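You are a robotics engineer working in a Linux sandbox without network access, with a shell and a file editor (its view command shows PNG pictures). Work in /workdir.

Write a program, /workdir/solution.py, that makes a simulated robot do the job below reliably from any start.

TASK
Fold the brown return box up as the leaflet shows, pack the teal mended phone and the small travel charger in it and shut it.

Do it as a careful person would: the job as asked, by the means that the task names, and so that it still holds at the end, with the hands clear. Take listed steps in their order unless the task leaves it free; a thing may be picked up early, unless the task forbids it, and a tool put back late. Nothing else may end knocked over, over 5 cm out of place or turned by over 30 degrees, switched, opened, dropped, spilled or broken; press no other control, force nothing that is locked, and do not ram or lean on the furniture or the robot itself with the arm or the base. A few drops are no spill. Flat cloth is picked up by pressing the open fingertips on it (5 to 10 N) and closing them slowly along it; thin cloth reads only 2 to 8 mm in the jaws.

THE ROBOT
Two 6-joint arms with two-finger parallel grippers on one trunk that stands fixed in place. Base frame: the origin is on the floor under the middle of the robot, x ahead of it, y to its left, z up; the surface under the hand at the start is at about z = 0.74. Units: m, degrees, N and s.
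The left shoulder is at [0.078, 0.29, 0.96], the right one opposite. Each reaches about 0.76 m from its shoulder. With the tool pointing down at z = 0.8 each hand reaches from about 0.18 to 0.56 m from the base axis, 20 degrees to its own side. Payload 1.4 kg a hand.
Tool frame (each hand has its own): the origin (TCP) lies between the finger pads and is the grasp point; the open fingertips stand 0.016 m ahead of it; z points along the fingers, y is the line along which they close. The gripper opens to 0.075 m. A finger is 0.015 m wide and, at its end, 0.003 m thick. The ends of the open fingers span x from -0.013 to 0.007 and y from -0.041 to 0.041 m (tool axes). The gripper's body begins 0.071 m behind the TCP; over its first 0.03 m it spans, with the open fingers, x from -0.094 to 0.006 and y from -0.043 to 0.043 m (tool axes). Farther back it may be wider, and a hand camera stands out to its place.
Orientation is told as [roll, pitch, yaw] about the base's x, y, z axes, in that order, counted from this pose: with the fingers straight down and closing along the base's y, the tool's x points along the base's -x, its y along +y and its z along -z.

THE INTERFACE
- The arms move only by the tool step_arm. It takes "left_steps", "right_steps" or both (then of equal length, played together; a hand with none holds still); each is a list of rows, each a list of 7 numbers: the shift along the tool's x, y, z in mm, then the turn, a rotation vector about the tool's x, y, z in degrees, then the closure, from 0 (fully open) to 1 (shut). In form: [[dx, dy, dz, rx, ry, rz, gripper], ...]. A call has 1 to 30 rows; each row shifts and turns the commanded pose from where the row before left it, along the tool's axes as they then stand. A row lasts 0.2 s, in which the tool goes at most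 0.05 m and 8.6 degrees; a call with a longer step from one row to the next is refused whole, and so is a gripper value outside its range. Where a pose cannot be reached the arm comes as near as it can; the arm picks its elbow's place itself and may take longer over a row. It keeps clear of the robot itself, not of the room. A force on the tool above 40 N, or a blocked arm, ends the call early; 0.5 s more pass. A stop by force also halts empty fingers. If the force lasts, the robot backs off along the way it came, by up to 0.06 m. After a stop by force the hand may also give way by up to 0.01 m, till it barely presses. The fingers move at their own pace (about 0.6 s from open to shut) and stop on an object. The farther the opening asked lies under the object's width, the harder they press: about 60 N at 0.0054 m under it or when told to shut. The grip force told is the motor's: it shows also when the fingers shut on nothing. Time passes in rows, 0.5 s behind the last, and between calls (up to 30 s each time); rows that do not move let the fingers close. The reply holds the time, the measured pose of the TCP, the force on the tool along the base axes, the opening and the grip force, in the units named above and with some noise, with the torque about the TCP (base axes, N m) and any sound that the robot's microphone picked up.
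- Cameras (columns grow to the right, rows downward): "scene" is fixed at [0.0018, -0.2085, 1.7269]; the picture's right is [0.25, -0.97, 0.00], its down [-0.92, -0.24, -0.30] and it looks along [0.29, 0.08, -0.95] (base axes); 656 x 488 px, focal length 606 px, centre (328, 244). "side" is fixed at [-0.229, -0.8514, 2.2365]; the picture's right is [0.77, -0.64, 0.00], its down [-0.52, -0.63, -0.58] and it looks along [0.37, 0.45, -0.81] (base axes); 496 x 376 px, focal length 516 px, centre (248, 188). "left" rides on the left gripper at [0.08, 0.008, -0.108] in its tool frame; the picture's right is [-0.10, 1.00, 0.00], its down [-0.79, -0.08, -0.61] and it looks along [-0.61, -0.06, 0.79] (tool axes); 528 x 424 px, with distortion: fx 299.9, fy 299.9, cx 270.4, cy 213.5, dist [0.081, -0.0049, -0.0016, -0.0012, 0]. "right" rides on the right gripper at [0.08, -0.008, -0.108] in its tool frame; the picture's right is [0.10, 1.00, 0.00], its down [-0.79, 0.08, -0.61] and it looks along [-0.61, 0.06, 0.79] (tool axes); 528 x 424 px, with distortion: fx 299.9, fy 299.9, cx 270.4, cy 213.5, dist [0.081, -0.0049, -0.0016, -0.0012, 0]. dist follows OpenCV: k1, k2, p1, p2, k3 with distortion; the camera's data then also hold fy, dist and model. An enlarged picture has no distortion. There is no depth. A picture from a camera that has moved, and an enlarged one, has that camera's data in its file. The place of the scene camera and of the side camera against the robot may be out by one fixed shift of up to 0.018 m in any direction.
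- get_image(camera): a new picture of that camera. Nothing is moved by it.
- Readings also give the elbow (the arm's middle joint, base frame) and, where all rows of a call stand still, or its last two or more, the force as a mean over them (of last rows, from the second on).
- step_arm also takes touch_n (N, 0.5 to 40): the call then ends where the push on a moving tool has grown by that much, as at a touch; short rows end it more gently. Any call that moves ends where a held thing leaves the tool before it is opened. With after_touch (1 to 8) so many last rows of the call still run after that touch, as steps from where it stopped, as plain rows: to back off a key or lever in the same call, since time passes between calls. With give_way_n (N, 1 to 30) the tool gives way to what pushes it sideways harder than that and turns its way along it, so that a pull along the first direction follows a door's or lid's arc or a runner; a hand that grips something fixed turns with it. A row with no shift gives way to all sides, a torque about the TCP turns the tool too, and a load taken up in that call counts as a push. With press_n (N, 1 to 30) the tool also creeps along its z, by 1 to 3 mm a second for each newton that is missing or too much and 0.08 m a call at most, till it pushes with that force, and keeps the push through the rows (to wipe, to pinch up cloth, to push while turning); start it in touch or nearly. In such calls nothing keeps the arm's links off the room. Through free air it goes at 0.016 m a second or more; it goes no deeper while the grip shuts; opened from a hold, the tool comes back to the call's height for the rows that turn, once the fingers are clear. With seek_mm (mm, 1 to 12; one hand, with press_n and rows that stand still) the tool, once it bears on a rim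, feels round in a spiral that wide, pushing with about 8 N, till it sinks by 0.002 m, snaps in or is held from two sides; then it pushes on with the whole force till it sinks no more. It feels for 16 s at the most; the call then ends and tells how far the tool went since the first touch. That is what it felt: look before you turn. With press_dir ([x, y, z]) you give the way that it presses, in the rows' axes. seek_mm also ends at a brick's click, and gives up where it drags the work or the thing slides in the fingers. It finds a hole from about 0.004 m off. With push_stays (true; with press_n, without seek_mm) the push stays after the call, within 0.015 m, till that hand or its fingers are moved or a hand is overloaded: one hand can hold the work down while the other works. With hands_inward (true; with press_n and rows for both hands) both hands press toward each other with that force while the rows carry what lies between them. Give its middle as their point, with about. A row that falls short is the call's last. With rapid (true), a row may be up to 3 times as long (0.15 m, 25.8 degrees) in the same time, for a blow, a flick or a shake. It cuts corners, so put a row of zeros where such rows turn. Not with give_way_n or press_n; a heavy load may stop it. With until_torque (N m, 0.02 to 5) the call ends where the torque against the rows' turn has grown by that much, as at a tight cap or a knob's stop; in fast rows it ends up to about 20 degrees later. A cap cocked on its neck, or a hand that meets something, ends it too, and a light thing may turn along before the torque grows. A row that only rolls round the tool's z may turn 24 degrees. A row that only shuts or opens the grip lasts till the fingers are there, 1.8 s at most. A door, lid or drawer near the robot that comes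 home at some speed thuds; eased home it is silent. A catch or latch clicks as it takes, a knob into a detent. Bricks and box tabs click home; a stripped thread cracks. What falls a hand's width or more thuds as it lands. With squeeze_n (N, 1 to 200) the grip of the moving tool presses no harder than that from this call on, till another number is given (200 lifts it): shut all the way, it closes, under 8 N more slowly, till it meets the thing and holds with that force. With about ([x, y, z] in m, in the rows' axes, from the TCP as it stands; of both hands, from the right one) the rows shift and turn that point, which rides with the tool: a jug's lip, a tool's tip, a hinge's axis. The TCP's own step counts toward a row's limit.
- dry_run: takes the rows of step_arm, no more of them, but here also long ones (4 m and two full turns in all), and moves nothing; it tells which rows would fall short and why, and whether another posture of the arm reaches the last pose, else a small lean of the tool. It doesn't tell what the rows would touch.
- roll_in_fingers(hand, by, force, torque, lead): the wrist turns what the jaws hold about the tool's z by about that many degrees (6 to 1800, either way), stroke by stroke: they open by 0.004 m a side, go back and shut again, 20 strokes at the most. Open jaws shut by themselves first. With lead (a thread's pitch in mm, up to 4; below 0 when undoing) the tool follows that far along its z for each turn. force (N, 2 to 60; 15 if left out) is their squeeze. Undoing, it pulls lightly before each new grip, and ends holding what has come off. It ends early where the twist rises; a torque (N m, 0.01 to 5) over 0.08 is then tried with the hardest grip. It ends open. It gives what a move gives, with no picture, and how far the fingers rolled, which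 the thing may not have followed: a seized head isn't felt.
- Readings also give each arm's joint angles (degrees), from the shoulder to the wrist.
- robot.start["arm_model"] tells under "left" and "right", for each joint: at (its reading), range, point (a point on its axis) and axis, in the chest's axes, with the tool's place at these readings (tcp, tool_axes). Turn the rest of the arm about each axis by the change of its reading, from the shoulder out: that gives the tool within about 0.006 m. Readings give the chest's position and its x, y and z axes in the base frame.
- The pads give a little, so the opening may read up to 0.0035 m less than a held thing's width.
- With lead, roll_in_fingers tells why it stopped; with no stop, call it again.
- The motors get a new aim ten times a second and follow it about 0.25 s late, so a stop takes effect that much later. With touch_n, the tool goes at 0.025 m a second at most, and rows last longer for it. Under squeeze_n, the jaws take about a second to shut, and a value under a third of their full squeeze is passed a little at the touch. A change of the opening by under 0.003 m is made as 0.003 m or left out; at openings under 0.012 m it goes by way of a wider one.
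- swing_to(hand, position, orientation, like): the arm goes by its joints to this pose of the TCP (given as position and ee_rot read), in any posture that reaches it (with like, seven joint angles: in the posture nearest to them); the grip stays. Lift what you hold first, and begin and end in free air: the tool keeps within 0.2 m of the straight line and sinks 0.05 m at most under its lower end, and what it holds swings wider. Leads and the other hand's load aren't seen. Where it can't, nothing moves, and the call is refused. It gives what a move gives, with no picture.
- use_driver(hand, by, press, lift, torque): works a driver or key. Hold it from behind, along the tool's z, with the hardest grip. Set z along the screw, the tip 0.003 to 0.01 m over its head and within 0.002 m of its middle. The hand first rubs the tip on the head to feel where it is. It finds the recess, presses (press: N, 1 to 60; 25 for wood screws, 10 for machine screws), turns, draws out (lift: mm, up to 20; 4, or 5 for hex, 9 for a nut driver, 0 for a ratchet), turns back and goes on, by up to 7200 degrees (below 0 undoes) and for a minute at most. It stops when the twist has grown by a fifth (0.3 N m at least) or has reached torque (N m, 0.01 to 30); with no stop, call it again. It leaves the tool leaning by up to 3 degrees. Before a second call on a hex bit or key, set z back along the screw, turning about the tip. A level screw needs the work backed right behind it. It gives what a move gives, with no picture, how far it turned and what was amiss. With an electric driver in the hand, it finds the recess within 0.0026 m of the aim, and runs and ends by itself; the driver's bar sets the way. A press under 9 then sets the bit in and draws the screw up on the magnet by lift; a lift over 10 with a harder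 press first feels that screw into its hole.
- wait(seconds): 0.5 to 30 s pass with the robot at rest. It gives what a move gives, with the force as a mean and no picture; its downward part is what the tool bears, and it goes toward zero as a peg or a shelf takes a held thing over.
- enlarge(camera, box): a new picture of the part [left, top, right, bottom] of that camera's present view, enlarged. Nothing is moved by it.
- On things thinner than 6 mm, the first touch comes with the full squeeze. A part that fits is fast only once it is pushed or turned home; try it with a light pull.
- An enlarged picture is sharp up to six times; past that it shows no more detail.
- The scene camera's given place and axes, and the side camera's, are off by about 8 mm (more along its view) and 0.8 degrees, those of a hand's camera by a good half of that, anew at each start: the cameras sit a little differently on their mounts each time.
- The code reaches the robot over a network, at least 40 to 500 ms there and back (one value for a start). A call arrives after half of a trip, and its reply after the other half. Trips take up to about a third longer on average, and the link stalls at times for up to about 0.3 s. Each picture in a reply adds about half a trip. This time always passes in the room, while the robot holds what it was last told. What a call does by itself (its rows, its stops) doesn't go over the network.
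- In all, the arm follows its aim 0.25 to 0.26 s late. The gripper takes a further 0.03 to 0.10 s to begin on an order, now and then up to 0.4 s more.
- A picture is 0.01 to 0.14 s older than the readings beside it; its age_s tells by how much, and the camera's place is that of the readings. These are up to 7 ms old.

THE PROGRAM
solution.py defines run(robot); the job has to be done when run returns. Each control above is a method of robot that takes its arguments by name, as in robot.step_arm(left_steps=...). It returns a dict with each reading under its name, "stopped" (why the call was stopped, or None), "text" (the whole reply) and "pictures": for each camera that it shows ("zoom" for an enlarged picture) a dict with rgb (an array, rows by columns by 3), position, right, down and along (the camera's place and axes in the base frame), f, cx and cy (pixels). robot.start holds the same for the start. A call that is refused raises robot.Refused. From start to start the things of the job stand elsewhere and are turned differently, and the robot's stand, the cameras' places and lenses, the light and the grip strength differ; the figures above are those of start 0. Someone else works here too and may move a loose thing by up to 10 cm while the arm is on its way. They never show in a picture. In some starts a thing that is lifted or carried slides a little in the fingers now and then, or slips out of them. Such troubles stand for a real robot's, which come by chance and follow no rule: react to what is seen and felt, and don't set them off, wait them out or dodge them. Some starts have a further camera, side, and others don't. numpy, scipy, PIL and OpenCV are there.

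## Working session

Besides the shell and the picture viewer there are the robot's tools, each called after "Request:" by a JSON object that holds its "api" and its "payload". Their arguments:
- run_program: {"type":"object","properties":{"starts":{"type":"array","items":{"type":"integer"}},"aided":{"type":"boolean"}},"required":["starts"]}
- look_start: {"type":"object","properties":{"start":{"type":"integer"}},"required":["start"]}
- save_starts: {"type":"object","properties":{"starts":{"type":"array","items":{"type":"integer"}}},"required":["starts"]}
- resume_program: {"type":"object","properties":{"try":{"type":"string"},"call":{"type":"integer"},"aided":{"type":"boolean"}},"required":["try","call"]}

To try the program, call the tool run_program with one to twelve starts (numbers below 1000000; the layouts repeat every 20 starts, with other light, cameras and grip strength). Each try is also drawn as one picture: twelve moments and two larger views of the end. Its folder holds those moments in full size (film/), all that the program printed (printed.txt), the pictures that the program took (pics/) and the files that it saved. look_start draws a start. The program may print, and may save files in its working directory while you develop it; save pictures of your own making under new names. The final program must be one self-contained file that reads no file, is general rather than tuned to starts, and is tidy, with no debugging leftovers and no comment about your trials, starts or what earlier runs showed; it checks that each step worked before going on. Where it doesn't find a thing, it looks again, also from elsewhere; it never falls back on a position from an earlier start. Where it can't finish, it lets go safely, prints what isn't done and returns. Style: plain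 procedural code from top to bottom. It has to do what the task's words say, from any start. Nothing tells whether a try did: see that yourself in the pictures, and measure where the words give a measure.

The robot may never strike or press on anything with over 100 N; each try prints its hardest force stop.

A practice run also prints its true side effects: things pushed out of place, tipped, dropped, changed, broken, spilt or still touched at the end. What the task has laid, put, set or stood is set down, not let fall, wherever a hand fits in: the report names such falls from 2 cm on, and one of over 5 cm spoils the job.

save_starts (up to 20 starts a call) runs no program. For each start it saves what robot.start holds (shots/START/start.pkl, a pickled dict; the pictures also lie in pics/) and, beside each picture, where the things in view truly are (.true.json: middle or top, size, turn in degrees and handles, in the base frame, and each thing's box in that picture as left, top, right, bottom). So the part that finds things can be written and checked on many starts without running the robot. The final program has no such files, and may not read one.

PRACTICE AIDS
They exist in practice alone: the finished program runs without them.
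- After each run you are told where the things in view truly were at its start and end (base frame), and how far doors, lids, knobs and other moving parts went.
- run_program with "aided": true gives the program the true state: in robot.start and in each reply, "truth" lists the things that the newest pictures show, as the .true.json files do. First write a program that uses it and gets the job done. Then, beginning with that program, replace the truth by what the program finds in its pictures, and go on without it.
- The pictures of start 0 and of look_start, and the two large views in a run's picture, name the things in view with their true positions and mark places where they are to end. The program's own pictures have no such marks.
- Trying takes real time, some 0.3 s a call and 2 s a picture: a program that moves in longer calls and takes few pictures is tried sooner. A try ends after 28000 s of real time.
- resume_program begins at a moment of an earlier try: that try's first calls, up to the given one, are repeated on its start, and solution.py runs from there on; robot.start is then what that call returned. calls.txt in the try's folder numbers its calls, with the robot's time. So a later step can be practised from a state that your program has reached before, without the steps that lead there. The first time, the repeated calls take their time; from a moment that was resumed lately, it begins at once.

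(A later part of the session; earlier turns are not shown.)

```bash
cd /workdir && cat src/c_box.py src/c_fit.py src/d_move.py
```

```text
# ---------------------------------------------------------------- the folding box

# Each panel's parent, the middle of its crease (mm) and the way in which it lies from there.
CREASES = {"front": ("base", (0, -61.6), (0, -1)), "top": ("front", (0, -100.7), (0, -1)), "inner": ("top", (0, -107.7), (0, -1)),
           "back": ("base", (0, 61.6), (0, 1)), "lid": ("back", (0, 100.5), (0, 1)), "flap": ("lid", (0, 213.6), (0, 1))}
SIDES = {"left": -1, "right": 1}
for side, s in SIDES.items():
    CREASES[side + " side"] = ("base", (s * 81.5, 0), (s, 0))
    CREASES[side + " front ear"] = (side + " side", (s * 101.9, -58.1), (0, -1))
    CREASES[side + " back ear"] = (side + " side", (s * 101.9, 58.1), (0, 1))
    CREASES[side + " wing"] = ("lid", (s * 77, 160), (s, 0))


def other(side):
    return "left" if side == "right" else "right"


def flat_crease(name):
    _, middle, way = CREASES[name]
    return frame(rz(np.arctan2(way[1], way[0])), (middle[0] / 1000, middle[1] / 1000, 0))


def placed(name, box=None, angles=None):
    """The move that takes a panel from the flat blank's axes to where it is in the room."""
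    box, angles = S["box"] if box is None else box, S["angles"] if angles is None else angles
    if name == "base":
        return box
    return crease(name, box, angles) @ frame(ry(-angles[name] * DEG)) @ inv(flat_crease(name))


def crease(name, box=None, angles=None):
    """A crease's frame: x where its panel would lie unfolded, y along it, z toward the inside of the box."""
    return placed(CREASES[name][0], box, angles) @ flat_crease(name)


def spot(u, v, z=0.0):
    return carry(S["box"], np.array([u, v, z]) / 1000)


def heading(v):
    return np.arctan2(v[1], v[0]) / DEG


# ---------------------------------------------------------------- seeing the box as it is folded

def mirrored(half):
    return half + [(-u, v) for u, v in half[::-1]]


PANELS = {"base": mirrored([(81.5, -61.6), (81.5, 61.6)]), "front": mirrored([(83.3, -100.7), (83.3, -61.6)]),
          "top": mirrored([(79, -107.7), (79, -100.7)]), "inner": mirrored([(60.5, -148.3), (75.8, -145.3), (78.7, -107.7)]),
          "back": mirrored([(82, 61.6), (82, 100.5)]), "lid": mirrored([(78.3, 100.5), (78.3, 213.6)]),
          "flap": mirrored([(72.3, 213.6), (60.5, 245.3)])}
for side, s in SIDES.items():
    for part, shape in {"side": [(81.5, -59), (121, -59), (121, 59), (81.5, 59)],
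                        "front ear": [(84.8, -109.3), (109.3, -109.3), (119, -89.5), (119, -58.1), (84.8, -58.1)],
                        "back ear": [(85, 58.1), (119, 58.1), (119, 85), (109, 105), (85, 105)],
                        "wing": [(77, 107), (88.3, 111.3), (99, 123), (108.4, 141), (108.4, 195.5), (77, 208.5)]}.items():
        PANELS[f"{side} {part}"] = [(s * u, v) for u, v in shape[::s]]
CORNERS = np.array([shape + shape[-1:] * (6 - len(shape)) for shape in PANELS.values()]) / 1000
SLABS = np.concatenate([np.pad(CORNERS, ((0, 0), (0, 0), (0, 1)), constant_values=z) for z in (-CARD / 2, CARD / 2)], 1)
OUTWARD = (np.roll(CORNERS, -1, 1) - CORNERS)[..., ::-1] * (1, -1)
HINGES = {name: (flat_crease(name), inv(flat_crease(name))) for name in CREASES}


def ribbon_samples():
    """Points on the cut edges that show the card's flutes, with their normals and their panels' numbers."""
    samples = [(i, point, normal) for i, name in enumerate(PANELS) if " " in name
               for point, normal in zip(*edge_samples(np.array(PANELS[name]) / 1000, 0.003, 0.015)) if normal[0] * np.sign(point[0]) > 0.8]
    owners, points, normals = map(np.array, zip(*samples))
    return owners, np.c_[points, 0 * owners], np.c_[normals, 0 * owners]


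RIBBON_PANELS, RIBBON_POINTS, RIBBON_NORMALS = ribbon_samples()


def panel_moves(state):
    moves = {"base": lying(state["x"] / 1000, state["y"] / 1000, state["yaw"] * DEG)}
    for name, (parent, _, _) in CREASES.items():
        moves[name] = moves[parent] @ HINGES[name][0] @ frame(ry(-state[name] * DEG)) @ HINGES[name][1]
    return np.array([moves[name] for name in PANELS])


def slab_corners(moves):
    return SLABS @ moves[:, :3, :3].transpose(0, 2, 1) + moves[:, None, :3, 3]


def silhouette(picture, moves):
    mask = np.zeros(picture["rgb"].shape[:2], np.uint8)
    for spots in np.int32(np.clip(project(picture, slab_corners(moves)), -4000, 4000) * 16):
        cv2.fillConvexPoly(mask, cv2.convexHull(spots), 1, shift=4)
    return mask


def ribbons(picture, moves):
    """Where the cut edges fall in the picture, and how squarely each shows; 0 where a panel hides it."""
    R, eye = moves[:, :3, :3], picture["pose"][:3, 3]
    X = np.einsum("nij,nj->ni", R[RIBBON_PANELS], RIBBON_POINTS) + moves[RIBBON_PANELS, :3, 3]
    facing = np.einsum("nij,nj->ni", R[RIBBON_PANELS], RIBBON_NORMALS) @ unit(eye - X[0])
    start, end = (X - moves[:, None, :3, 3]) @ R, (eye - moves[:, None, :3, 3]) @ R
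    share = start[..., 2:] / (start[..., 2:] - end[..., 2:])
    hits = (start + share * (end - start))[..., :2]
    inside = (hits @ OUTWARD.transpose(0, 2, 1) <= (CORNERS * OUTWARD).sum(2)[:, None]).all(2)
    covered = (inside & (share[..., 0] > 1e-4) & (share[..., 0] < 1)).any(0)
    return project(picture, X), np.clip(1.6 * facing - 0.4, 0, 1) * ~covered


def read_card(picture):
    """Add to a picture its grain (mm per pixel), and how much each pixel looks like card and like a cut edge."""
    grain = 1000 * norm(picture["pose"][:3, 3] - S["box"][:3, 3]) / picture["f"]
    warm = warmth(picture)
    grey = np.percentile(warm[~picture["hidden"]], 25)
    brown = np.percentile(warm[~picture["hidden"]], 97)
    card = np.clip((warm - (grey + 0.6 * (brown - grey))) / (0.15 * (brown - grey)), -1, 1)
    body = np.zeros(card.shape, np.uint8)
    for shape in BODY if "hand" not in picture else ():
        cv2.fillConvexPoly(body, cv2.convexHull(np.int32(np.clip(project(picture, shape), -9000, 9000))), 1)
    card = np.where((body > 0) & (card < 0), 0.3 * card, card) * ~picture["hidden"]
    light = cv2.GaussianBlur(np.log(picture["rgb"][..., 0].astype(np.float32) + 8), (0, 0), 0.55 / grain)
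    slope_x, slope_y = (cv2.Sobel(light, -1, *order, scale=1 / (8 * grain)) for order in ((1, 0), (0, 1)))
    a, b, c = (cv2.GaussianBlur(part, (0, 0), 1.3 / grain) for part in (slope_x ** 2, slope_x * slope_y, slope_y ** 2))
    flutes = np.sqrt(np.maximum((a + c) / 2 - np.hypot((a - c) / 2, b), 0))
    flutes *= cv2.dilate(np.uint8(card > 0), np.ones((int(6 / grain) | 1,) * 2, np.uint8))
    flutes = np.minimum(flutes / max(np.percentile(flutes[flutes > 0], 98.5), 0.04), 1.3)
    picture.update(grain=grain, card=np.float32(card), flutes=np.float32(flutes), unsure=picture["hidden"] | (body > 0))
    return picture


def agreement(pictures, state):
    """How well the box in this state explains the pictures, in square millimetres."""
    moves, total = panel_moves(state), 0.0
    for picture in pictures:
        mask = silhouette(picture, moves)
        spots, facing = ribbons(picture, moves)
        total += cv2.mean(picture["card"], mask)[0] * cv2.countNonZero(mask) * picture["grain"] ** 2
        total += 24 * facing @ np.nan_to_num(sample(picture["flutes"], spots[None])[0] - 0.25)
    return total


def shift_roughly(picture, state, turns):
    """The best place for the box's silhouette anywhere in the picture, turned by one of these angles."""
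    step = max(1, round(3 / picture["grain"]))
    card = cv2.blur(picture["card"], (step, step))[::step, ::step]
    size = [2 * n for n in card.shape]
    spectrum, best = np.fft.rfft2(card, size), (-np.inf,)
    for turn in turns:
        mask = silhouette(picture, panel_moves({**state, "yaw": state["yaw"] + turn}))[::step, ::step]
        scores = np.fft.irfft2(spectrum * np.fft.rfft2(mask, size).conj(), size)
        best = max(best, (scores.max(), turn, np.unravel_index(scores.argmax(), size)))
    shift = step * ((np.array(best[2]) + card.shape) % size - card.shape)[::-1]
    middle = np.array([state["x"], state["y"], 1000 * BOARD_Z + 15]) / 1000
    slopes = project(picture, middle + np.eye(3)[:2] / 1000) - project(picture, middle)
    dx, dy = np.linalg.solve(slopes.T, shift)
    return {**state, "x": state["x"] + dx, "y": state["y"] + dy, "yaw": state["yaw"] + best[1]}


def fit_state(pictures, state, groups):
    """Search each group of creases through all their angles, and polish the pose and all angles in smaller and smaller steps."""
    expected = dict(state)
    searched = {name for group in groups for name in group}
    free = [name for name in CREASES if name in searched or state[name] > 15 and name not in S["caught"]]

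    def merit(state):
        return agreement(pictures, state) - sum(min(abs(state[name] - expected[name]), 20) * (1.5 if name in searched else 3) for name in free)

    def polish(state, steps):
        best = merit(state)
        for step in steps:
            for name in ["x", "y", "yaw"] + free:
                for sense in (1, -1):
                    while True:
                        trial = {**state, name: state[name] + sense * step * {"x": 1, "y": 1, "yaw": 0.5}.get(name, 2)}
                        score = merit(trial)
                        if score <= best or name in CREASES and not 0 <= trial[name] < 125:
                            break
                        state, best = trial, score
        return state

    state = polish(state, (2, 1))
    for group in groups:
        grid = itertools.product(range(0, 116, 3 * len(group) + len(group) // 3 * 5), repeat=len(group))
        state = max([state] + [{**state, **dict(zip(group, angles))} for angles in grid], key=merit)
    return polish(state, (2, 1, 1, 0.5, 0.5, 0.25))


def outline_match(picture, state):
    """The share of the box's outline that has card just inside and none just outside, and the share that is in view."""
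    mask = silhouette(picture, panel_moves(state))
    inside, outside = (cv2.distanceTransform(m, cv2.DIST_L2, 3) * picture["grain"] for m in (mask, 1 - mask))
    rim, ring = (inside > 3) & (inside < 5.5), (outside > 3) & (outside < 5.5)
    seen = ~picture["unsure"]
    wrong = (rim & seen & (picture["card"] < 0)).sum() + (ring & seen & (picture["card"] > 0)).sum()
    return 1 - 2 * wrong / (((rim | ring) & seen).sum() + 1), ((rim | ring) & seen).sum() / ((rim | ring).sum() + 1)


def box_state():
    return {**S["angles"], "x": S["box"][0, 3] * 1000, "y": S["box"][1, 3] * 1000, "yaw": yaw_of(S["box"]) / DEG}


# ---------------------------------------------------------------- ways of touching

def finger_corners(depth):
    """Corners of the shut fingers, from their end back to this depth (m)."""
    return np.vstack([corners((-6 - 0.9 * d, 6), (-2.3 - 0.18 * d, 2.3 + 0.18 * d), (-d,)) for d in (0, depth * 1000)])


def touching(R, point, way, depth=0.0):
    """The pose in which the shut fingers, coming along this way, just reach the plane through the point."""
    return frame(R, point - way * ((finger_corners(depth) @ R.T @ way).max() - 0.0007))


def drawn_back(T, distance):
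    return T @ frame(p=(0, 0, -distance))


def least_slack(hand, poses):
    return min(slack(hand, T) for T in poses)


def is_clear(hand, poses):
    """Whether the arm can take these poses without meeting the robot's body or the other arm."""
    keys = [poses[i] for i in np.unique(np.linspace(0, len(poses) - 1, 14).astype(int))]
    way = list(np.linspace(S[hand]["aim"], joints_in_range(hand, above(keys[0], 0.16)), 7)) + [joints_for(hand, T) for T in keys]
    rows = [rows_between(hand, a, b, 1, S[hand]["grip"])[0] for a, b in zip(way, way[1:])]
    text = S["robot"].dry_run(**{hand + "_steps": rows})["text"]
    if max(short_rows(text), default=0) > 6 and not S.get("quiet"): print("[" + re.findall(r"fall short.*?: (.*?);", text)[0][-14:] + "]", end=" ")
    return max(short_rows(text), default=0) <= 6


def first_clear(hand, plans, enough, least):
    """The first of these lists of poses that keeps the joints well off their ends, else the one that comes nearest."""
    rated = sorted(((min(least_slack(hand, poses), enough), poses) for poses in plans), key=lambda pair: -pair[0])
    return next((poses for margin, poses in rated if margin > least and is_clear(hand, poses)), None)


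def best_of(hand, plans, enough=6):
    poses = first_clear(hand, plans, enough, -1)
    if poses is None:
        raise GiveUp(f"the {hand} hand cannot reach its work")
    return poses


def travel(hand, *stations, grip=None):
    """Go through free air; the wrist turns joint by joint, so that it stays within its range."""
    poses, last = [], tip(hand)
    for T in stations:
        a, b = joints_in_range(hand, last), joints_in_range(hand, T)
        n = int(max(np.abs(b - a).max() / (7 * DEG), norm(T[:3, 3] - last[:3, 3]) / 0.035)) + 1
        for t in np.arange(1, n + 1) / n:
            P = true_tip(hand, a + t * (b - a))
            poses.append(shifted(P, UP * max(0, last[2, 3] + t * (T[2, 3] - last[2, 3]) - P[2, 3])))
        last = T
    follow(hand, poses, grip=grip)


def above(T, height):
    return shifted(T, UP * max(0, BOARD_Z + height - T[2, 3]))


def come_to(hand, T, grip, height=0.09, within=0.0015):
    """Rise, cross over and come down on T."""
    go(hand, above(tip(hand), height))
    travel(hand, above(T, height), grip=grip)
    go(hand, T, pace=0.02, within=within)


def withdraw(hand, grip=None):
    go(hand, above(tip(hand), 0.16))
    travel(hand, park(hand), grip=grip)
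    swing(hand, park(hand))


def pin(hand, point, leans, force=18, brace=(0, 0, 0)):
    """Hold the card down at this point with the shut fingers, braced against a sideways push that is to come."""
    poses = best_of(hand, ([shifted(touching(R, point, -UP), UP * z) for z in (0.008, 0, 0.07)] for R in leans))
    come_to(hand, poses[0], 1.0, 0.07, 0.002)
    forces = np.r_[0, 0, 0, np.linspace(2, force, 6)]
    way = [between(poses[0], poses[1], min(1, (i + 1) / 3)) for i in range(len(forces))]
    press_on(hand, way, [[(np.multiply(brace, f / force) - UP * f, None)] for f in forces])


def unpin(hand, away=UP * 0.02):
    T = tip(hand)
    ease_off(hand, [shifted(T, UP * z) for z in (0.001, 0.001, 0.002, 0.003)])
    go(hand, shifted(T, away), pace=0.01)


def turn_by_force(hand, poses, pushes, more, most, drift=lambda: np.zeros(3), hinge=None):
    """Turn a panel with pushes that grow till the crease yields; the path waits for the fingertip.
    Each push is a force and its point; drift tells how far the card has crept. A fingertip that strays from the hinge
    bears toward it. Returns by how much the pushes were raised."""
    points = np.array([point for (_, point), in pushes])
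    own, reached = carry(inv(poses[0]), points[0]), -1
    while more <= most:
        crept = drift()
        i = np.linalg.norm(points + crept - carry(tip(hand), own), axis=1).argmin()
        if S.get("trace") in HANDS: print(i, round(more, 1), end=" "); trace(hand, poses[i])
        if S.get("trace") == "polar": polar(hand, S["H"], f"{i} {more:.1f} " + str(np.int32(np.round(((tip(hand) - poses[i])[:3, 3] - crept) @ S["H"][:3, :3] * 1000))) + str(np.int32(np.round(crept @ S["H"][:3, :2] * 1000))))
        if i == len(poses) - 1:
            print("f", round(more, 1), end=" ")
            return more
        more, reached = more + 0.7 * (i <= reached), max(i, reached)
        ahead = np.minimum([i + 1, i + 2], len(poses) - 1)
        T = shifted(poses[ahead[1]], crept)
        bearing = np.zeros(3)
        if hinge is not None:
            planned, now = (carry(inv(hinge), point) * (1, 0, 1) for point in (points[i], carry(tip(hand), own) - crept))
            bearing = -hinge[:3, :3] @ unit(now) * np.clip(400 * (norm(now) - norm(planned) - 0.001), 0, 2.5)
        follow(hand, [between(tip(hand), T, 0.5), T],
               [[(force + unit(force) * more + bearing, point + crept) for force, point in pushes[k]] for k in ahead])
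    raise GiveUp("a crease does not yield")


def arc(H, R, angles, radii, along=0.0, depth=0.0):
    """Poses of the shut fingers against a panel's outer face as it turns about the crease H, and the face's normals."""
    poses, normals = [], []
    for angle, radius in zip(angles, np.broadcast_to(radii, len(angles))):
        P = H @ frame(ry(-angle * DEG))
        poses.append(touching(R, carry(P, (radius, along, -CARD / 2)), P[:3, 2], depth))
        normals.append(P[:3, 2])
    return poses, normals


def panel_way(H, R, length, peak, righting, along=0.0, rest=41):
    """Poses and pushes that turn a panel of this length from its rest up to the peak. The hand begins with the axes R and
    rights itself as the panel rises, so that the panel's edge rides on the fingers for as long as it can. Once the tips take
    over, they also bear down, so as not to slide off the edge."""
    poses, pushes = [], []
    for angle in np.linspace(rest - 8, peak, int((peak - rest + 8) / 5)):
        turn = np.clip(angle - 30, 0, righting)
        radius = length * np.interp(angle - righting, (35, 90), (0.56, 0.62))
        (T,), _ = arc(H, rot(-H[:3, 1] * turn * DEG) @ R, [angle], radius, along, length - radius)
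        torque = np.interp(angle, (rest - 8, 1.6 * rest, 150), (0.01, 0.095, 0.11))
        ahead = np.interp(angle, (max(righting + 45, 85), max(righting + 60, 105), 140, 170), (5, 18, 18, 0))
        poses.append(T)
        pushes.append([(H[:3, :3] @ ry(-(angle + ahead) * DEG) @ UP * torque / np.interp(angle - turn, (45, 60), (length, radius)), T[:3, 3])])
    return poses, pushes


def fold_panel(hand, name, H, R, length, peak, along=0.0):
    """Fold a panel whose edge lies on this hand's shut fingers, while the other hand pins the card beside it.
    A first stroke breaks the crease; the second goes far past the mark, since the card springs back."""
    pinned = tip(other(hand))
    S["H"] = H

    def drift():
        return H[:3, 0] * ((tip(other(hand)) - pinned)[:3, 3] @ H[:3, 0])

    if S["angles"][name] < 33:
        first = carry(inv(H), tip(hand)[:3, 3])[0]
        angles = np.arange(8, 66, 5)
        poses, normals = arc(H, R, angles, np.interp(angles, (8, 50), (first, length - 0.012)), along)
        turn_by_force(hand, poses, [[(3.5 * unit(n - H[:3, 0] * np.interp(a, (20, 60), (0.3, 0))), T[:3, 3])] for a, n, T in zip(angles, normals, poses)], 0, 10, drift)
        peek("broken", hand)
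        ease_off(hand, line(tip(hand), drawn_back(tip(hand), 0.04), 0.006))
        low = [touching(R, carry(H, (length + out, along, z)) + drift(), -UP) for out, z in ((0.03, 0.02), (0.012, 0.003), (-0.008, 0.002))]
        go(hand, shifted(tip(hand), H[:3, 0] * 0.02), *low[:2], pace=0.012)
        go(hand, low[2], pace=0.006)
    for righting in (58, 50, 42, 28, 14, 0):
        poses, pushes = panel_way(H, R, length, peak, righting, along, np.clip(S["angles"][name], 41, 80))
        if least_slack(hand, poses) > 3 and is_clear(hand, [shifted(T, -H[:3, 0] * 0.02) for T in poses]):
            break
    go(hand, shifted(poses[0], drift()), pace=0.01, within=0.003)
    print("r", righting, end=" ")
    expect({name: 0.53 * peak}, (name,))
    turn_by_force(hand, poses, pushes, 0, 9.2, drift, H)
    print("c", round(drift() @ H[:3, 0] * 1000), end=" ")
    peek("peak", hand)
    T = frame(poses[-1][:3, :3], carry(H, (0, along, length + 0.008)) + drift())
    ease_off(hand, line(tip(hand), T, 0.004))
    go(hand, shifted(T, UP * 0.02 + H[:3, 0] * 0.03), pace=0.01)


def leans_of(hand, way, tilts):
    """Tool axes that lean toward this heading with the fingers closing that way, or turned a little from it."""
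    return [leaning(way + off, tilt, way + off + (90 if hand == "left" else -90))
            for tilt in tilts for off in (0, -15, 15, -28)]


def opening(hand):
    """How far a hand has to open to come free: card that is not locked yet springs after the fingers."""
    width = S[hand]["width"]
    if width < 0.001:
        return 0.0
    return width + 0.014 if "front" in S["caught"] and S[hand]["grip"] == 1 else max(width + 0.014, 0.055)


def clear_hands():
    """Take the load off both hands, let go of the box and park them; the hand that pins it goes last."""
    busy = [hand for hand in HANDS if S[hand]["astray"] or norm((tip(hand) - park(hand))[:3, 3]) > 0.03]
    busy.sort(key=lambda hand: norm(S[hand]["load"]))
    letting_go = (lambda hand: ease_off(hand, [tip(hand)] * 2),
                  lambda hand: set_grip(hand, closure(opening(hand)), squeeze_n=200),
                  lambda hand: go(hand, drawn_back(tip(hand), 0.075), pace=0.012),
                  lambda hand: go(hand, shifted(above(tip(hand), 0.12), (max(0, 0.03 - camera_room(tip(hand))), 0, 0)), pace=0.015))
    parking = (withdraw, lambda hand: swing(hand, park(hand)))
    for hand, step in [*itertools.product(busy, letting_go), *itertools.product(busy, parking)]:
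        try:
            step(hand)
        except (GiveUp, S["robot"].Refused):
            continue


def expect(angles, *groups):
    """Note the angles that a step should leave behind, and which creases have to be searched for afterwards."""
    S["angles"].update(angles)
    S["touched"] += groups or [(name,) for name in angles]


def look_at_box(states, margin):
    X = np.vstack([slab_corners(panel_moves(state)).reshape(-1, 3) for state in states])
    return read_card(look_closely(np.vstack([X + d for d in corners((-margin, margin), (-margin, margin), (0,))])))


def look_from_above(state, hand):
    middle = slab_corners(panel_moves(state)).mean((0, 1))
    way = heading(middle - ARM_FOOT[hand])
    views = [viewpoint(hand, middle, leaning(way + 180, tilt, way + 180), 0.34) for tilt in (0, 10, 20, 30, 40)]
    T = max(views, key=lambda T: min(slack(hand, T), 8))
    travel(hand, T, grip=0.0)
    follow(hand, [T] * 2)
    picture = read_card(look(hand))
    withdraw(hand)
    return picture


def observe(before):
    """Find the box as the last step should have left it, or as it was before; look farther and from elsewhere if need be."""
    guesses, helpers = [box_state(), before], []
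    for margin, hand in ((25, None), (150, None), (25, "left"), (150, None), (25, "right")):
        picture = look_at_box(guesses, margin)
        if hand and (helpers or outline_match(picture, guesses[0])[0] < 0.9 or outline_match(picture, guesses[0])[1] < 0.7):
            helpers = [look_from_above(guesses[0], hand)]
        turns = range(-24, 25, 3) if margin < 100 else range(-90, 91, 5)
        pictures = [picture] + helpers * (margin < 100)
        states = [fit_state(pictures, shift_roughly(picture, guess, turns), S["touched"]) for guess in guesses]
        state = max(states, key=lambda state: agreement(pictures, state) + 40 * (state is states[0]))
        match, seen = outline_match(picture, state)
        report(pictures, state, match, seen)
        if margin < 100 and match > 0.87 and (seen > 0.7 or helpers):
            S["box"] = lying(state["x"] / 1000, state["y"] / 1000, state["yaw"] * DEG)
            S["angles"], S["touched"] = {name: state[name] for name in CREASES}, []
            return
        guesses = [{**guess, "x": state["x"], "y": state["y"], "yaw": state["yaw"]} for guess in [state] + guesses[:1]]
        if margin > 100:
            S["touched"] += [(name,) for name in CREASES if S["angles"][name] > 0 and name not in S["caught"] and (name,) not in S["touched"]]
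    raise Unfinished("the box is not to be made out")


def until(what, done, step, tries=3):
    """Do a step and look at the outcome, again where it has not worked."""
    for _ in range(tries):
        if done():
            return
        S["before"] = box_state()
        try:
            step()
        except GiveUp as trouble:
            print(f"Could not {what} this time: {trouble}")
            clear_hands()
        S["what"] = what
        observe(S["before"])
        ckpt(str(S["robot"].n))
    if not done():
        raise Unfinished(f"could not {what}")
```

```bash
cd /workdir && cat src/f_fold.py
```

```text
# ---------------------------------------------------------------- the steps of the leaflet

def slide_path(start, end, about):
    """Box poses from one to the other, turning about a point of the box; the lid never sweeps across the board's middle."""
    turn = yaw_of(end) - yaw_of(start)
    a, b = carry(start, about), carry(end, about)
    n = int(max(abs(turn) / (4 * DEG), norm(b - a) / 0.008)) + 1
    return [frame(rz(yaw_of(start) + t * turn), a + t * (b - a)) @ frame(p=-np.asarray(about)) for t in np.linspace(0, 1, n + 1)]


def side_station(side):
    """Where the box lies along the board's left edge, with this side on the board and the other jutting over the edge."""
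    return station(-90, 0.38, 0.06, 0.07) if side == "right" else station(90, 0.42, 0.1, 0.07)


def drag_by_slot(goal):
    """Slide one fingertip over the card till it drops into a slot, and draw the flat blank along by it."""
    width = 0.05
    sweep = [(-0.051, 0.006), (-0.051, 0.003)] + [(v, 0.001) for v in (-0.051, -0.051)] + [(v, 0) for v in np.linspace(-0.052, -0.064, 9)]
    lead = frame(rz(np.clip(yaw_of(goal) - yaw_of(S["box"]), -7 * DEG, 7 * DEG)), (0, -0.0556, 0)) @ frame(p=(0, 0.0556, 0))
    way = slide_path(S["box"] @ frame(p=(0, -0.006, 0)), goal @ lead, (0, 0.04, 0))

    def plan(slot, camera, roll):
        R = tool((0, np.sin(roll), -np.cos(roll)), (camera, 0, 0))
        hold = frame(R, np.sign(roll) * np.array([0, np.cos(roll), np.sin(roll)]) * (width / 2 + 0.0012))
        return [S["box"] @ frame(p=(slot, v, z)) @ hold for v, z in sweep] + [B @ frame(p=(slot, -0.0556, -0.002)) @ hold for B in way]

    poses = best_of("left", (plan(slot, camera, roll * DEG) for roll in (8, -8, 15, -15, 22, -22) for slot in (0.045, -0.045) for camera in (1, -1)))
    come_to("left", poses[0], closure(width), within=0.001)
    pushes = [[(in_section(force), None)] for force in [(0, 0), (0, -1), (0, -2)] + [(-1.5, -2.5)] * 9]
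    track("left", poses[1:len(sweep)], pushes, most=3)
    peek("slot", "left")
    S["box"] = goal
    drag = poses[len(sweep):]
    pushes = [[(2 * unit((B - A)[:3, 3]) - UP * 3, None)] for A, B in zip(poses[len(sweep) - 1:], drag)]
    track("left", drag, pushes, piece=len(drag), most=3, behind=0.005)
    unpin("left")
    withdraw("left")


def wall_holds():
    """Ways to hold the walls that stand by their faces, in the box's axes."""
    for side, s in SIDES.items():
        name = side + " side"
        if S["angles"][name] > 45:
            rearward = 10 if S["angles"]["back"] > 20 else 18
            for lean in {max(S["angles"][name], 72), max(S["angles"][name], 84), 92}:
                down = -(flat_crease(name) @ frame(ry(-lean * DEG)))[:3, 0]
                for camera, aside, along in ((1, 0, -0.005), (-1, 0, -0.005), (-1, 18, -0.005), (1, rearward, -0.005), (1, rearward, 0.018)):
                    yield frame(rx(-camera * aside * DEG) @ tool(down, (0, camera, 0)), carry(placed(name, np.eye(4)), (s * 0.1035, along, 0)))
    if S["angles"]["inner"] > 75:
        for way in (0, 180):
            for aside in (0, 15, 30):
                yield frame(leaning(way, aside, way), (0, -0.0581, 0.02))


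def slide_box(goal, width=0.032):
    """Take the box by a standing wall and slide it toward the goal, as far as one hold allows."""
    way = slide_path(S["box"], goal, (0, 0, 0))
    options = []
    for hand in HANDS:
        for hold in wall_holds():
            poses = [drawn_back(way[0] @ hold, 0.035)] + [B @ hold for B in way]
            slacks = np.minimum.accumulate([slack(hand, T) for T in poses])
            count = (slacks > 5).sum()
            if count > 2:
                options.append((count, min(slacks[count - 1], 25) - 12 * (hold[1, 3] > 0), hand, poses[:count]))
    for _, _, hand, poses in sorted(options, key=lambda o: o[:2], reverse=True):
        if is_clear(hand, poses):
            break
    else:
        raise GiveUp("no hand can take hold of the box")
    come_to(hand, poses[0], closure(width), 0.15)
    go(hand, poses[1], pace=0.012, within=0.0015)
    set_grip(hand, 1.0, rows=5, squeeze_n=25)
    S["box"] = way[len(poses) - 2]
    lifted = [shifted(T, UP * 0.007) for T in poses[1:]]
    for i in range(0, len(lifted), 6):
        follow(hand, lifted[i:i + 6])
        S["lag"] = max(S.get("lag", 0), norm((tip(hand) - S[hand]["goal"])[:3, 3]))
        if norm((tip(hand) - S[hand]["goal"])[:3, 3]) > 0.016 or S[hand]["width"] < 0.0008:
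            raise GiveUp("the box does not come along")
    print("lag", round(S.pop("lag") * 1000), end=" ")
    follow(hand, line(lifted[-1], poses[-1], 0.003), rest=2)
    settle(hand, within=0.004)
    set_grip(hand, closure(width - 0.005), rows=3, squeeze_n=200)
    go(hand, drawn_back(tip(hand), 0.04), pace=0.012)
    withdraw(hand)


def is_at(goal, within, turn):
    off = inv(goal) @ S["box"]
    return norm(off[:2, 3]) < within and abs(yaw_of(off)) < turn * DEG


def bring_box(goal, within=0.008, turn=4):
    until("move the box", lambda: is_at(goal, within, turn), lambda: slide_box(goal), 5)


def station(yaw, x, beyond, inside):
    """A pose of the box on the board: its turn, the x that suits the arms best, the least that its middle must lie
    beyond the board's near edge, and how far it lies inside the left edge."""
    return shifted(S["edge"] @ frame(rz(yaw * DEG), (max(x, S["near"] + beyond) - 0.4, -inside, 0)), UP * CARD / 2)


def tip_up(point, R):
    """Press what juts over the board's edge down to the table, so that the blank's other end rises."""
    T = touching(R, point, -UP)
    come_to("left", shifted(T, UP * 0.005), 1.0)
    follow("left", [shifted(T, -UP * z) for z in (-0.002, 0, 0.002, 0.004, 0.006, 0.007)], [[(-UP * f, None)] for f in (0, 0, 1, 2, 3, 4)], rest=2)


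def under_side(name, R, floor):
    """The way on which shut fingertips come under a side's edge and down on the floor there (m from the board's top)."""
    steps = ((0.055, 0.004), (0.044, 0.001), (0.031, 0.001)) if floor else ((0.061, 0.004), (0.046, 0.0035), (0.031, 0.003))
    return [touching(R, carry(crease(name), (r, 0, floor + z - CARD / 2)), -UP) for r, z in steps + ((0.031, -0.001),)]


def slip_under(hand, way):
    come_to(hand, way[0], 1.0)
    go(hand, way[1], way[2], pace=0.005)
    follow(hand, [way[3]] * 2, [[(-UP * f, None)] for f in (2, 4)], rest=1)


def prying(H, anchor, lean, width):
    """The right hand's pose, leaning away from the crease H, with its lower fingertip on the board at the anchor (all in mm)."""
    out = heading(H[:3, 0])
    R = rot(np.cross(UP, H[:3, 0]) * lean * DEG) @ leaning(out - 90, np.interp(lean, (26, 50), (25, 12)), out - 90)
    across = H[:3, :3] @ (-np.cos(lean * DEG), 0, np.sin(lean * DEG))
    return shifted(touching(R, carry(H, (anchor / 1000, 0, -CARD / 2)), -UP), across * width / 2000)


def pry(H, anchor, leans, widths, force):
    """Stand one fingertip on the board beside a crease, push the panel over by opening the hand, and shut it again."""
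    poses = [prying(H, anchor, lean, width) for lean, width in zip(leans, widths)]
    pushes = [[(-UP * force - H[:3, 0] * min(3, width / 5), prying(H, anchor, lean, 0)[:3, 3])] for lean, width in zip(leans, widths)]
    grips = [closure(width / 1000) for width in widths]
    follow("right", poses[:1] * 3, [[(-UP * force * share, None)] for share in (0.4, 0.7, 1)], rest=1)
    polar("right", H, "anchored")
    follow("right", poses[1:], pushes[1:], grips[1:], rest=2)
    polar("right", H, f"pried {S['right']['width'] * 1000:.0f} " + str(np.int32(np.round((tip("right") - poses[-1])[:3, 3] @ H[:3, :3] * 1000))))
    follow("right", poses[-2::-1], [[(-UP * 5, point)] for (_, point), in pushes[-2::-1]], grips[-2::-1], rest=1)
    ease_off("right", [shifted(poses[0], UP * z) for z in (0, 0.001, 0.002)])
    polar("right", H, "shut")


def raise_inner_side(side):
    """Tip the blank over the board's edge, so that the right hand gets under the side that lies on the board.
    A first stroke breaks the crease; the second goes far past upright, since the card springs back."""
    name, far = side + " side", other(side) + " side"
    H = crease(name)
    out, flat = heading(H[:3, 0]), S["angles"][name] < 20
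    if flat:
        tip_up(carry(crease(far), (-0.009 if S["angles"][far] > 20 else 0.031, 0, CARD / 2)), leaning(out + 180, 5, out - 90))
        peek("tipped", "left")
    slip_under("right", under_side(name, prying(H, 31, 50, 0)[:3, :3], 0))
    peek("under", "right")
    if flat:
        unpin("left")
    pin("left", carry(H, (-0.075, 0, CARD / 2)), leans_of("left", out + 180, (40, 30)), 22, H[:3, 0] * 4)
    pinned = tip("left")
    expect({name: 74}, (name,))
    pry(shifted(H, -H[:3, 0] * 0.001), 31, [50] * 9, np.linspace(0, 34, 9), 6)
    H = shifted(H, H[:3, 0] * ((tip("left") - pinned)[:3, 3] @ H[:3, 0] - 0.001))
    go("right", shifted(prying(H, 19, 50, 0), UP * 0.002), pace=0.004, within=0.0015)
    widths = np.linspace(0, 45, 14)
    pry(H, 19, np.interp(widths, (26, 45), (50, 26)), widths, 10)
    print("c", round((tip("left") - pinned)[:3, 3] @ H[:3, 0] * 1000), end=" ")
    go("right", drawn_back(tip("right"), 0.05), pace=0.012)
    unpin("left")
    for hand in HANDS:
        withdraw(hand)


def raise_outer_side(side):
    """The side that juts over the board's edge has room beneath it for the left hand's fingertips."""
    name = side + " side"
    H = crease(name)
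    out, floor = heading(H[:3, 0]), -0.006 * (S["angles"][name] < 20)
    leans = (leaning(out + off, 54, out + off + 90) for off in (0, 10, 20, 30))
    way = best_of("left", (under_side(name, R, floor) + panel_way(H, R, 0.0395, 143, 58)[0] for R in leans), 12)
    pin("right", carry(H, (-0.08, -0.025 * np.sign(H[0, 1]), CARD / 2)), leans_of("right", out + 180, (42, 48)), 22, H[:3, 0] * 4)
    slip_under("left", way)
    peek("under", "left", "right")
    expect({}, (name,))
    fold_panel("left", name, shifted(H, -H[:3, 0] * 0.001), way[0][:3, :3], 0.0395, 143)
    unpin("right")
    for hand in HANDS:
        withdraw(hand)


def fold_ear(side, end):
    """Sweep an ear round into the box with one finger, and pinch it against its side with the other, since it springs back."""
    name, wall = f"{side} {end} ear", side + " side"
    peak = 168 if end == "back" else 155
    angles = np.r_[np.arange(min(S["angles"][name], 50) - 16, peak - 2, 6), peak, peak, peak]
    widths = np.interp(angles, (0, 70, 105, 150, 168), (0.014, 0.05, 0.05, 0.028, 0.0105))
    out, rear = crease(wall)[:3, 0], heading(S["box"][:3, 1])
    hinges = [crease(name, angles={wall: np.interp(a, (0, 40), (S["angles"][wall], 80))}) for a in angles]
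    normals = [(H @ frame(ry(-a * DEG)))[:3, 2] for H, a in zip(hinges, angles)]

    def plan(lean, turn):
        poses = []
        for H, angle, width in zip(hinges, angles, widths):
            R = rot(np.cross(UP, out) * np.interp(angle, (30, 100), (lean, min(lean, 8))) * DEG)
            R = R @ leaning(rear, 32 if end == "back" else 20, rear + turn)
            radius = np.interp(angle, (40, 100), (0.037, 0.033))
            (T,), _ = arc(H, R, [angle], radius, -np.sign(H[2, 1]) * 0.002, np.interp(angle, (120, 168), (0.012, 0)))
            poses.append(shifted(T, R[:, 1] * np.sign(R[:, 1] @ out) * (width / 2 + 0.0012)))
        return [above(T, 0.009) for T in [shifted(poses[0], normals[0] * (-0.014, -0.014, 0))] + poses]

    start, *poses = best_of("left", (plan(lean, turn) for lean in (18, 10, 2, -6) for turn in (0, 15)))
    come_to("left", start, closure(widths[0]), 0.075, 0.003)
    peek(name + " start", "left", "right")
    pushes = [[(n * np.interp(a, (-5, 15, 130, 165), (0, 2, 2, 0)), None)] for a, n in zip(angles, normals)]
    expect({name: 0.54 * peak}, (name,), (wall,))
    track("left", poses, pushes, most=3, grips=[closure(w) for w in widths], behind=0.01)
    peek(name + " peak", "left")
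    back = np.nonzero(angles > 0.54 * peak - 12)[0][-4::-1]
    follow("left", [poses[i] for i in back], grip=[closure(w) for w in widths[back]])
    go("left", above(tip("left"), 0.06), pace=0.01)


def open_ears():
    return [(side, end) for end, least in (("back", 82), ("front", 71)) for side in SIDES if S["angles"][f"{side} {end} ear"] < least]


def fold_ears():
    ears = open_ears()
    for end, v in (("back", -82), ("front", -125)):
        sides = [side for side in SIDES if (side, end) in ears]
        if sides:
            pin("right", spot(0, v, 1.4), leans_of("right", heading(-S["box"][:3, 1]), (48, 55)), 20)
            for side in sides:
                fold_ear(side, end)
            withdraw("left")
            unpin("right")
    withdraw("right")


def side_hold(name, angle, lean=35, along=0.027):
    """The left hand's pose when it holds a side at this angle, leaning toward the lid."""
    P = crease(name) @ frame(ry(-angle * DEG))
    back = S["box"][:3, 1]
    fingers = -P[:3, 0] * np.cos(lean * DEG) - back * np.sin(lean * DEG)
    return frame(tool(fingers, back), P[:3, 3] + P[:3, 0] * 0.019 + back * along)


def hold_upright(name, leans):
    """Take a side between the left hand's fingers and hold it upright."""
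    def plan(first, lean):
        holds = [side_hold(name, angle, lean) for angle in np.linspace(max(S["angles"][name], first), 91, 5)]
        return [shifted(drawn_back(holds[0], 0.014), crease(name)[:3, :3] @ (0.008, 0, 0.03))] + holds

    poses = best_of("left", (plan(first, lean) for first in (74, 78, 82) for lean in leans))
    come_to("left", poses[0], closure(0.03), within=0.002)
    go("left", poses[1], pace=0.012, within=0.0015)
    set_grip("left", 1.0, rows=5, squeeze_n=40)
    follow("left", poses[2:], rest=2)
    settle("left")
    S["held"] = poses[-1]


def let_go():
    """Take the load off the left hand, open it and draw it back."""
    ease_off("left", [tip("left")] * 3)
    set_grip("left", closure(0.026))
    go("left", drawn_back(tip("left"), 0.045), pace=0.012)


def on_inner_wall(front, top, inner, radius):
    """A point (v, z in mm) of the inner wall at these crease angles, and the normal of the wall's inner face."""
    angles = np.cumsum([front, top, inner]) * DEG
    point = np.array([-61.6, 0]) + np.array([39.1, 7, radius]) @ np.c_[-np.cos(angles), np.sin(angles)]
    return point, np.array([np.sin(angles[2]), np.cos(angles[2])])


def at_front(point, lean, offset=0.0, along=-30):
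    """The right hand's pose, leaning outward, with the spot between its fingertips offset (mm) from this point."""
    out = heading(-S["box"][:3, 1])
    R = rot(np.cross(UP, toward(out)) * lean * DEG) @ leaning(out - 90, S["aside"], out - 90)
    across = S["box"][:3, :3] @ (0, np.cos(lean * DEG), np.sin(lean * DEG))
    return frame(R, spot(along, *point) + across * offset / 1000)


def in_section(vector):
    return S["box"][:3, :3] @ (0, *vector)


def lift_by_side(pitch):
    """With the left hand on a side, tilt the box so that its front (pitch below 0) or its lid comes off the board."""
    pivot = frame(S["box"][:3, :3], spot(0, -150 * np.sign(pitch)))
    go("left", pivot @ frame(rx(pitch * DEG)) @ inv(pivot) @ S["held"], pace=0.005, within=0.002)


def bear_down(force=12):
    way = line(tip("left"), S["held"], 0.005)
    follow("left", way + way[-1:] * 4, [[(-UP * f, None)] for f in np.r_[np.zeros(len(way)), np.arange(1, 5) * force / 4]], rest=1)


def astride(keys, counts):
    """The right hand's way with its inner fingertip on the inner wall and the other outside the front wall.
    Each key holds the three crease angles, the tip's radius (mm), and the hand's lean and opening (mm)."""
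    rows = np.vstack([keys[:1]] + [np.linspace(a, b, n + 1)[1:] for a, b, n in zip(keys, keys[1:], counts)])
    poses, pushes = [], []
    for *state, radius, lean, width in rows:
        point, normal = on_inner_wall(*state, radius)
        poses.append(at_front(point - normal * 2.2, lean, -width / 2 - 1))
        pushes.append([(in_section(normal) * 2.4, at_front(point - normal * 2.2, lean)[:3, 3])])
    return poses, pushes, [closure(row[5] / 1000) for row in rows]


def raise_front():
    """Push the front wall up against the held side's edge, and bend its top in over the ears."""
    S["aside"] = 15
    while S["aside"] < 30 and joint_slack("right", at_front((-53, 20), 0)) < 18:
        S["aside"] += 7.5
    print("aside", S["aside"], end=" ")
    lift_by_side(-5)
    low = 2 + 5 * np.sin(S["aside"] * DEG)
    come_to("right", at_front((-170, low + 2), 52), 1.0)
    go("right", at_front((-130, low), 52), pace=0.006)
    peek("under", "right")
    bear_down()
    poses, pushes, grips = astride([(8, 0, 0, 22, 52, 0), (48, 5, 5, 20, 50, 0), (80, 6, 5, 19, 42, 44), (90, 6, 5, 19, 38, 44)], (9, 8, 3))
    track("right", poses, pushes, grips=grips, most=4)


def bend_top():
    S["box"] = shifted(S["box"], S["box"][:3, 1] * ((tip("left") - S["held"])[:3, 3] @ S["box"][:3, 1]))
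    poses, pushes, _ = astride([(91, 6, 5, 19, 38, 44), (91, 16, 12, 19, 33, 44), (91, 58, 12, 19, 14, 44), (90, 72, 13, 19, 11, 44)], (3, 9, 3))
    S["push"] = 2.4 + turn_by_force("right", poses, pushes, 1.1, 11.6)


def roll_front():
    """Press the wall's top down over the ears, and squeeze the inner wall against the outer one."""
    poses, pushes, _ = astride([(90, 72, 13, 19, 11, 44), (90, 84, 14, 20, 10, 44)], (3,))
    turn_by_force("right", poses, pushes, S["push"] - 2.4, 15.6)
    ease_off("left", [tip("left")] * 2)
    go("left", shifted(tip("left"), -S["box"][:3, 0] * 0.012), pace=0.01)
    go("left", drawn_back(tip("left"), 0.06))
    peek("capped", "right")
    ckpt("capped")
    slope_down()


def slope_down():
    poses, pushes, grips = astride([(90, 86, 14, 20, 10, 44), (90, 94, 14, 21, 6, 31)], (3,))
    follow("right", poses[1:], [[(unit(way) * S["push"], point)] for (way, point), in pushes[1:]], grips[1:])
    low = at_front((-49, 3 + 6 * np.sin(S["aside"] * DEG)), 0)
    for force in (3, 6, 10, 15):
        way = line(tip("right"), low, 0.003)
        follow("right", way, [[(-UP * f, None)] for f in np.linspace(S["push"], force, len(way) + 1)[1:]], rest=1)
        if tip("right")[2, 3] < low[2, 3] + 0.002:
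            break
    peek("sloped", "right")
    ease_off("right", [frame(low[:3, :3], (*tip("right")[:2, 3], low[2, 3]))] * 2)
    for force in (25, 35, 45, 60):
        set_grip("right", 1.0, rows=8, squeeze_n=force)
        peek(f"squeeze {force} {S['right']['width'] * 1000:.1f}", "right")
        if S["right"]["width"] < 0.0105:
            break
        set_grip("right", closure(S["right"]["width"] + 0.004), squeeze_n=force)
    else:
        raise GiveUp("the inner wall does not go down")
    set_grip("right", closure(0.013), rows=4, squeeze_n=15)
    set_grip("right", 1.0, rows=6, squeeze_n=15)
    peek("squeezed", "right")


LOCKED = {"front": 90, "top": 89, "inner": 91, "left side": 89, "right side": 89, "left front ear": 90, "right front ear": 90}


def press_on_ridge(T, held):
    """Bear down on the wall's top, by turns with the hand that holds the wall, till the tabs click or the fingers slide off."""
    way = line(tip("left"), T, 0.003)
    follow("left", way + [T] * 3, [[(-UP * f, None)] for f in np.r_[np.zeros(len(way) - 1), 2, 4, 6, 8]], rest=1)
    stages, loads = [{hand: S[hand]["aim"] for hand in HANDS}], {hand: S[hand]["load"] for hand in HANDS}
    peek("press on", "left", "right")
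    for hand, force in (("left", 14), ("left", 19), ("left", 24), ("right", 7), ("left", 28), ("right", 13), ("left", 31), ("right", 18)):
        if tip("left")[2, 3] < T[2, 3] - 0.013 or S["clicks"] >= 2:
            break
        follow(hand, [T if hand == "left" else held] * 2, [[(-UP * force, None)]] * 2, rest=1)
        stages.append({hand: S[hand]["aim"] for hand in HANDS})
    peek("snag0", "left", "right")
    print("p", len(stages) - 1, end=" ")
    slid_off = tip("left")[2, 3] < T[2, 3] - 0.013
    send({hand: [stage[hand] for stage in stages[::-1]] for hand in HANDS})
    for hand in HANDS:
        S[hand]["load"] = loads[hand]
    ease_off("left", [tip("left")] * 2)
    return slid_off


def press_tabs_home():
    """While the right hand keeps the double wall shut, the left presses on its top till the tabs click into the slots.
    Its fingers are a little apart, so that the wall's inner edge finds its place between them."""
    off = 0.0
    for _ in range(5):
        if S["clicks"]:
            return
        held = tip("right")
        along = unit(np.cross(held[:3, 1], UP))
        along *= np.sign(along @ S["box"][:3, 0])
        inward = np.cross(UP, along)
        ridge = held[:3, 3] + along * ((S["box"][:3, 3] - held[:3, 3]) @ along + 0.056) + inward * off
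        T = frame(leaning(heading(along) + 89, 48, heading(along) + 170), (*ridge[:2], BOARD_Z + 0.0405))
        go("left", above(shifted(tip("left"), inward * 0.02), 0.085))
        travel("left", above(shifted(T, inward * 0.07), 0.085), grip=closure(0.006))
        go("left", shifted(T, UP * 0.012), pace=0.015, within=0.0015)
        try:
            off += -0.003 if press_on_ridge(T, held) else 0.0025
        except GiveUp:
            off -= 0.001
        go("left", shifted(tip("left"), UP * 0.012 + inward * 0.003), shifted(tip("left"), inward * 0.075 + UP * 0.04), pace=0.01)
        peek("snag1", "left", "right")


def push_side(name, along=0.044):
    """Push a side upright from outside with the left hand's shut fingers."""
    H = crease(name)
    back = heading(S["box"][:3, 1])
    sense = np.sign(H[:3, 1] @ S["box"][:3, 1])
    angles = np.r_[np.arange(50, 93, 6), 92, 92]
    poses = best_of("left", (arc(H, leaning(back, lean, camera), angles, 0.029, sense * along, 0.012)[0]
                             for lean in (44, 36) for camera in (back, back + 20, back + 45)))
    aside = S["box"][:3, 1] * 0.03
    go("left", above(shifted(tip("left"), aside), 0.075))
    travel("left", above(shifted(poses[0], aside), 0.075), grip=1.0)
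    go("left", above(poses[0], 0.05), poses[0], pace=0.02, within=0.003)
    track("left", poses, [[(-H[:3, 0] * np.interp(a, (65, 80, 92), (0, 1.5, 1.5)), None)] for a in angles], most=2)


def fold_front():
    S["clicks"] = 0
    expect({}, ("front", "top", "inner"), *((f"{side} {part}",) for side in SIDES for part in ("side", "front ear")))
    hold_upright("right side", (35, 30))
    raise_front()
    ckpt("upright")
    finish_front()


def finish_front():
    bend_top()
    peek("raised", "right")
    let_go()
    push_side("left side")
    peek("pushed", "right")
    ckpt("pushed")
    roll_front()
    ckpt("squeezed")
    lock_front()


def lock_front():
    try:
        press_tabs_home()
    finally:
        S["angles"].update(LOCKED)
        if S["clicks"]:
            S["caught"], S["touched"] = set(LOCKED), []
    withdraw("left")
    release_front()


def press_front_again():
    """Take the double wall between the right hand's fingers once more, and press its tabs home."""
    expect({}, ("front",))
    come_to("right", at_front((-56.5, 8), 0), closure(0.03))
    set_grip("right", 1.0, rows=6, squeeze_n=20)
    lock_front()
```

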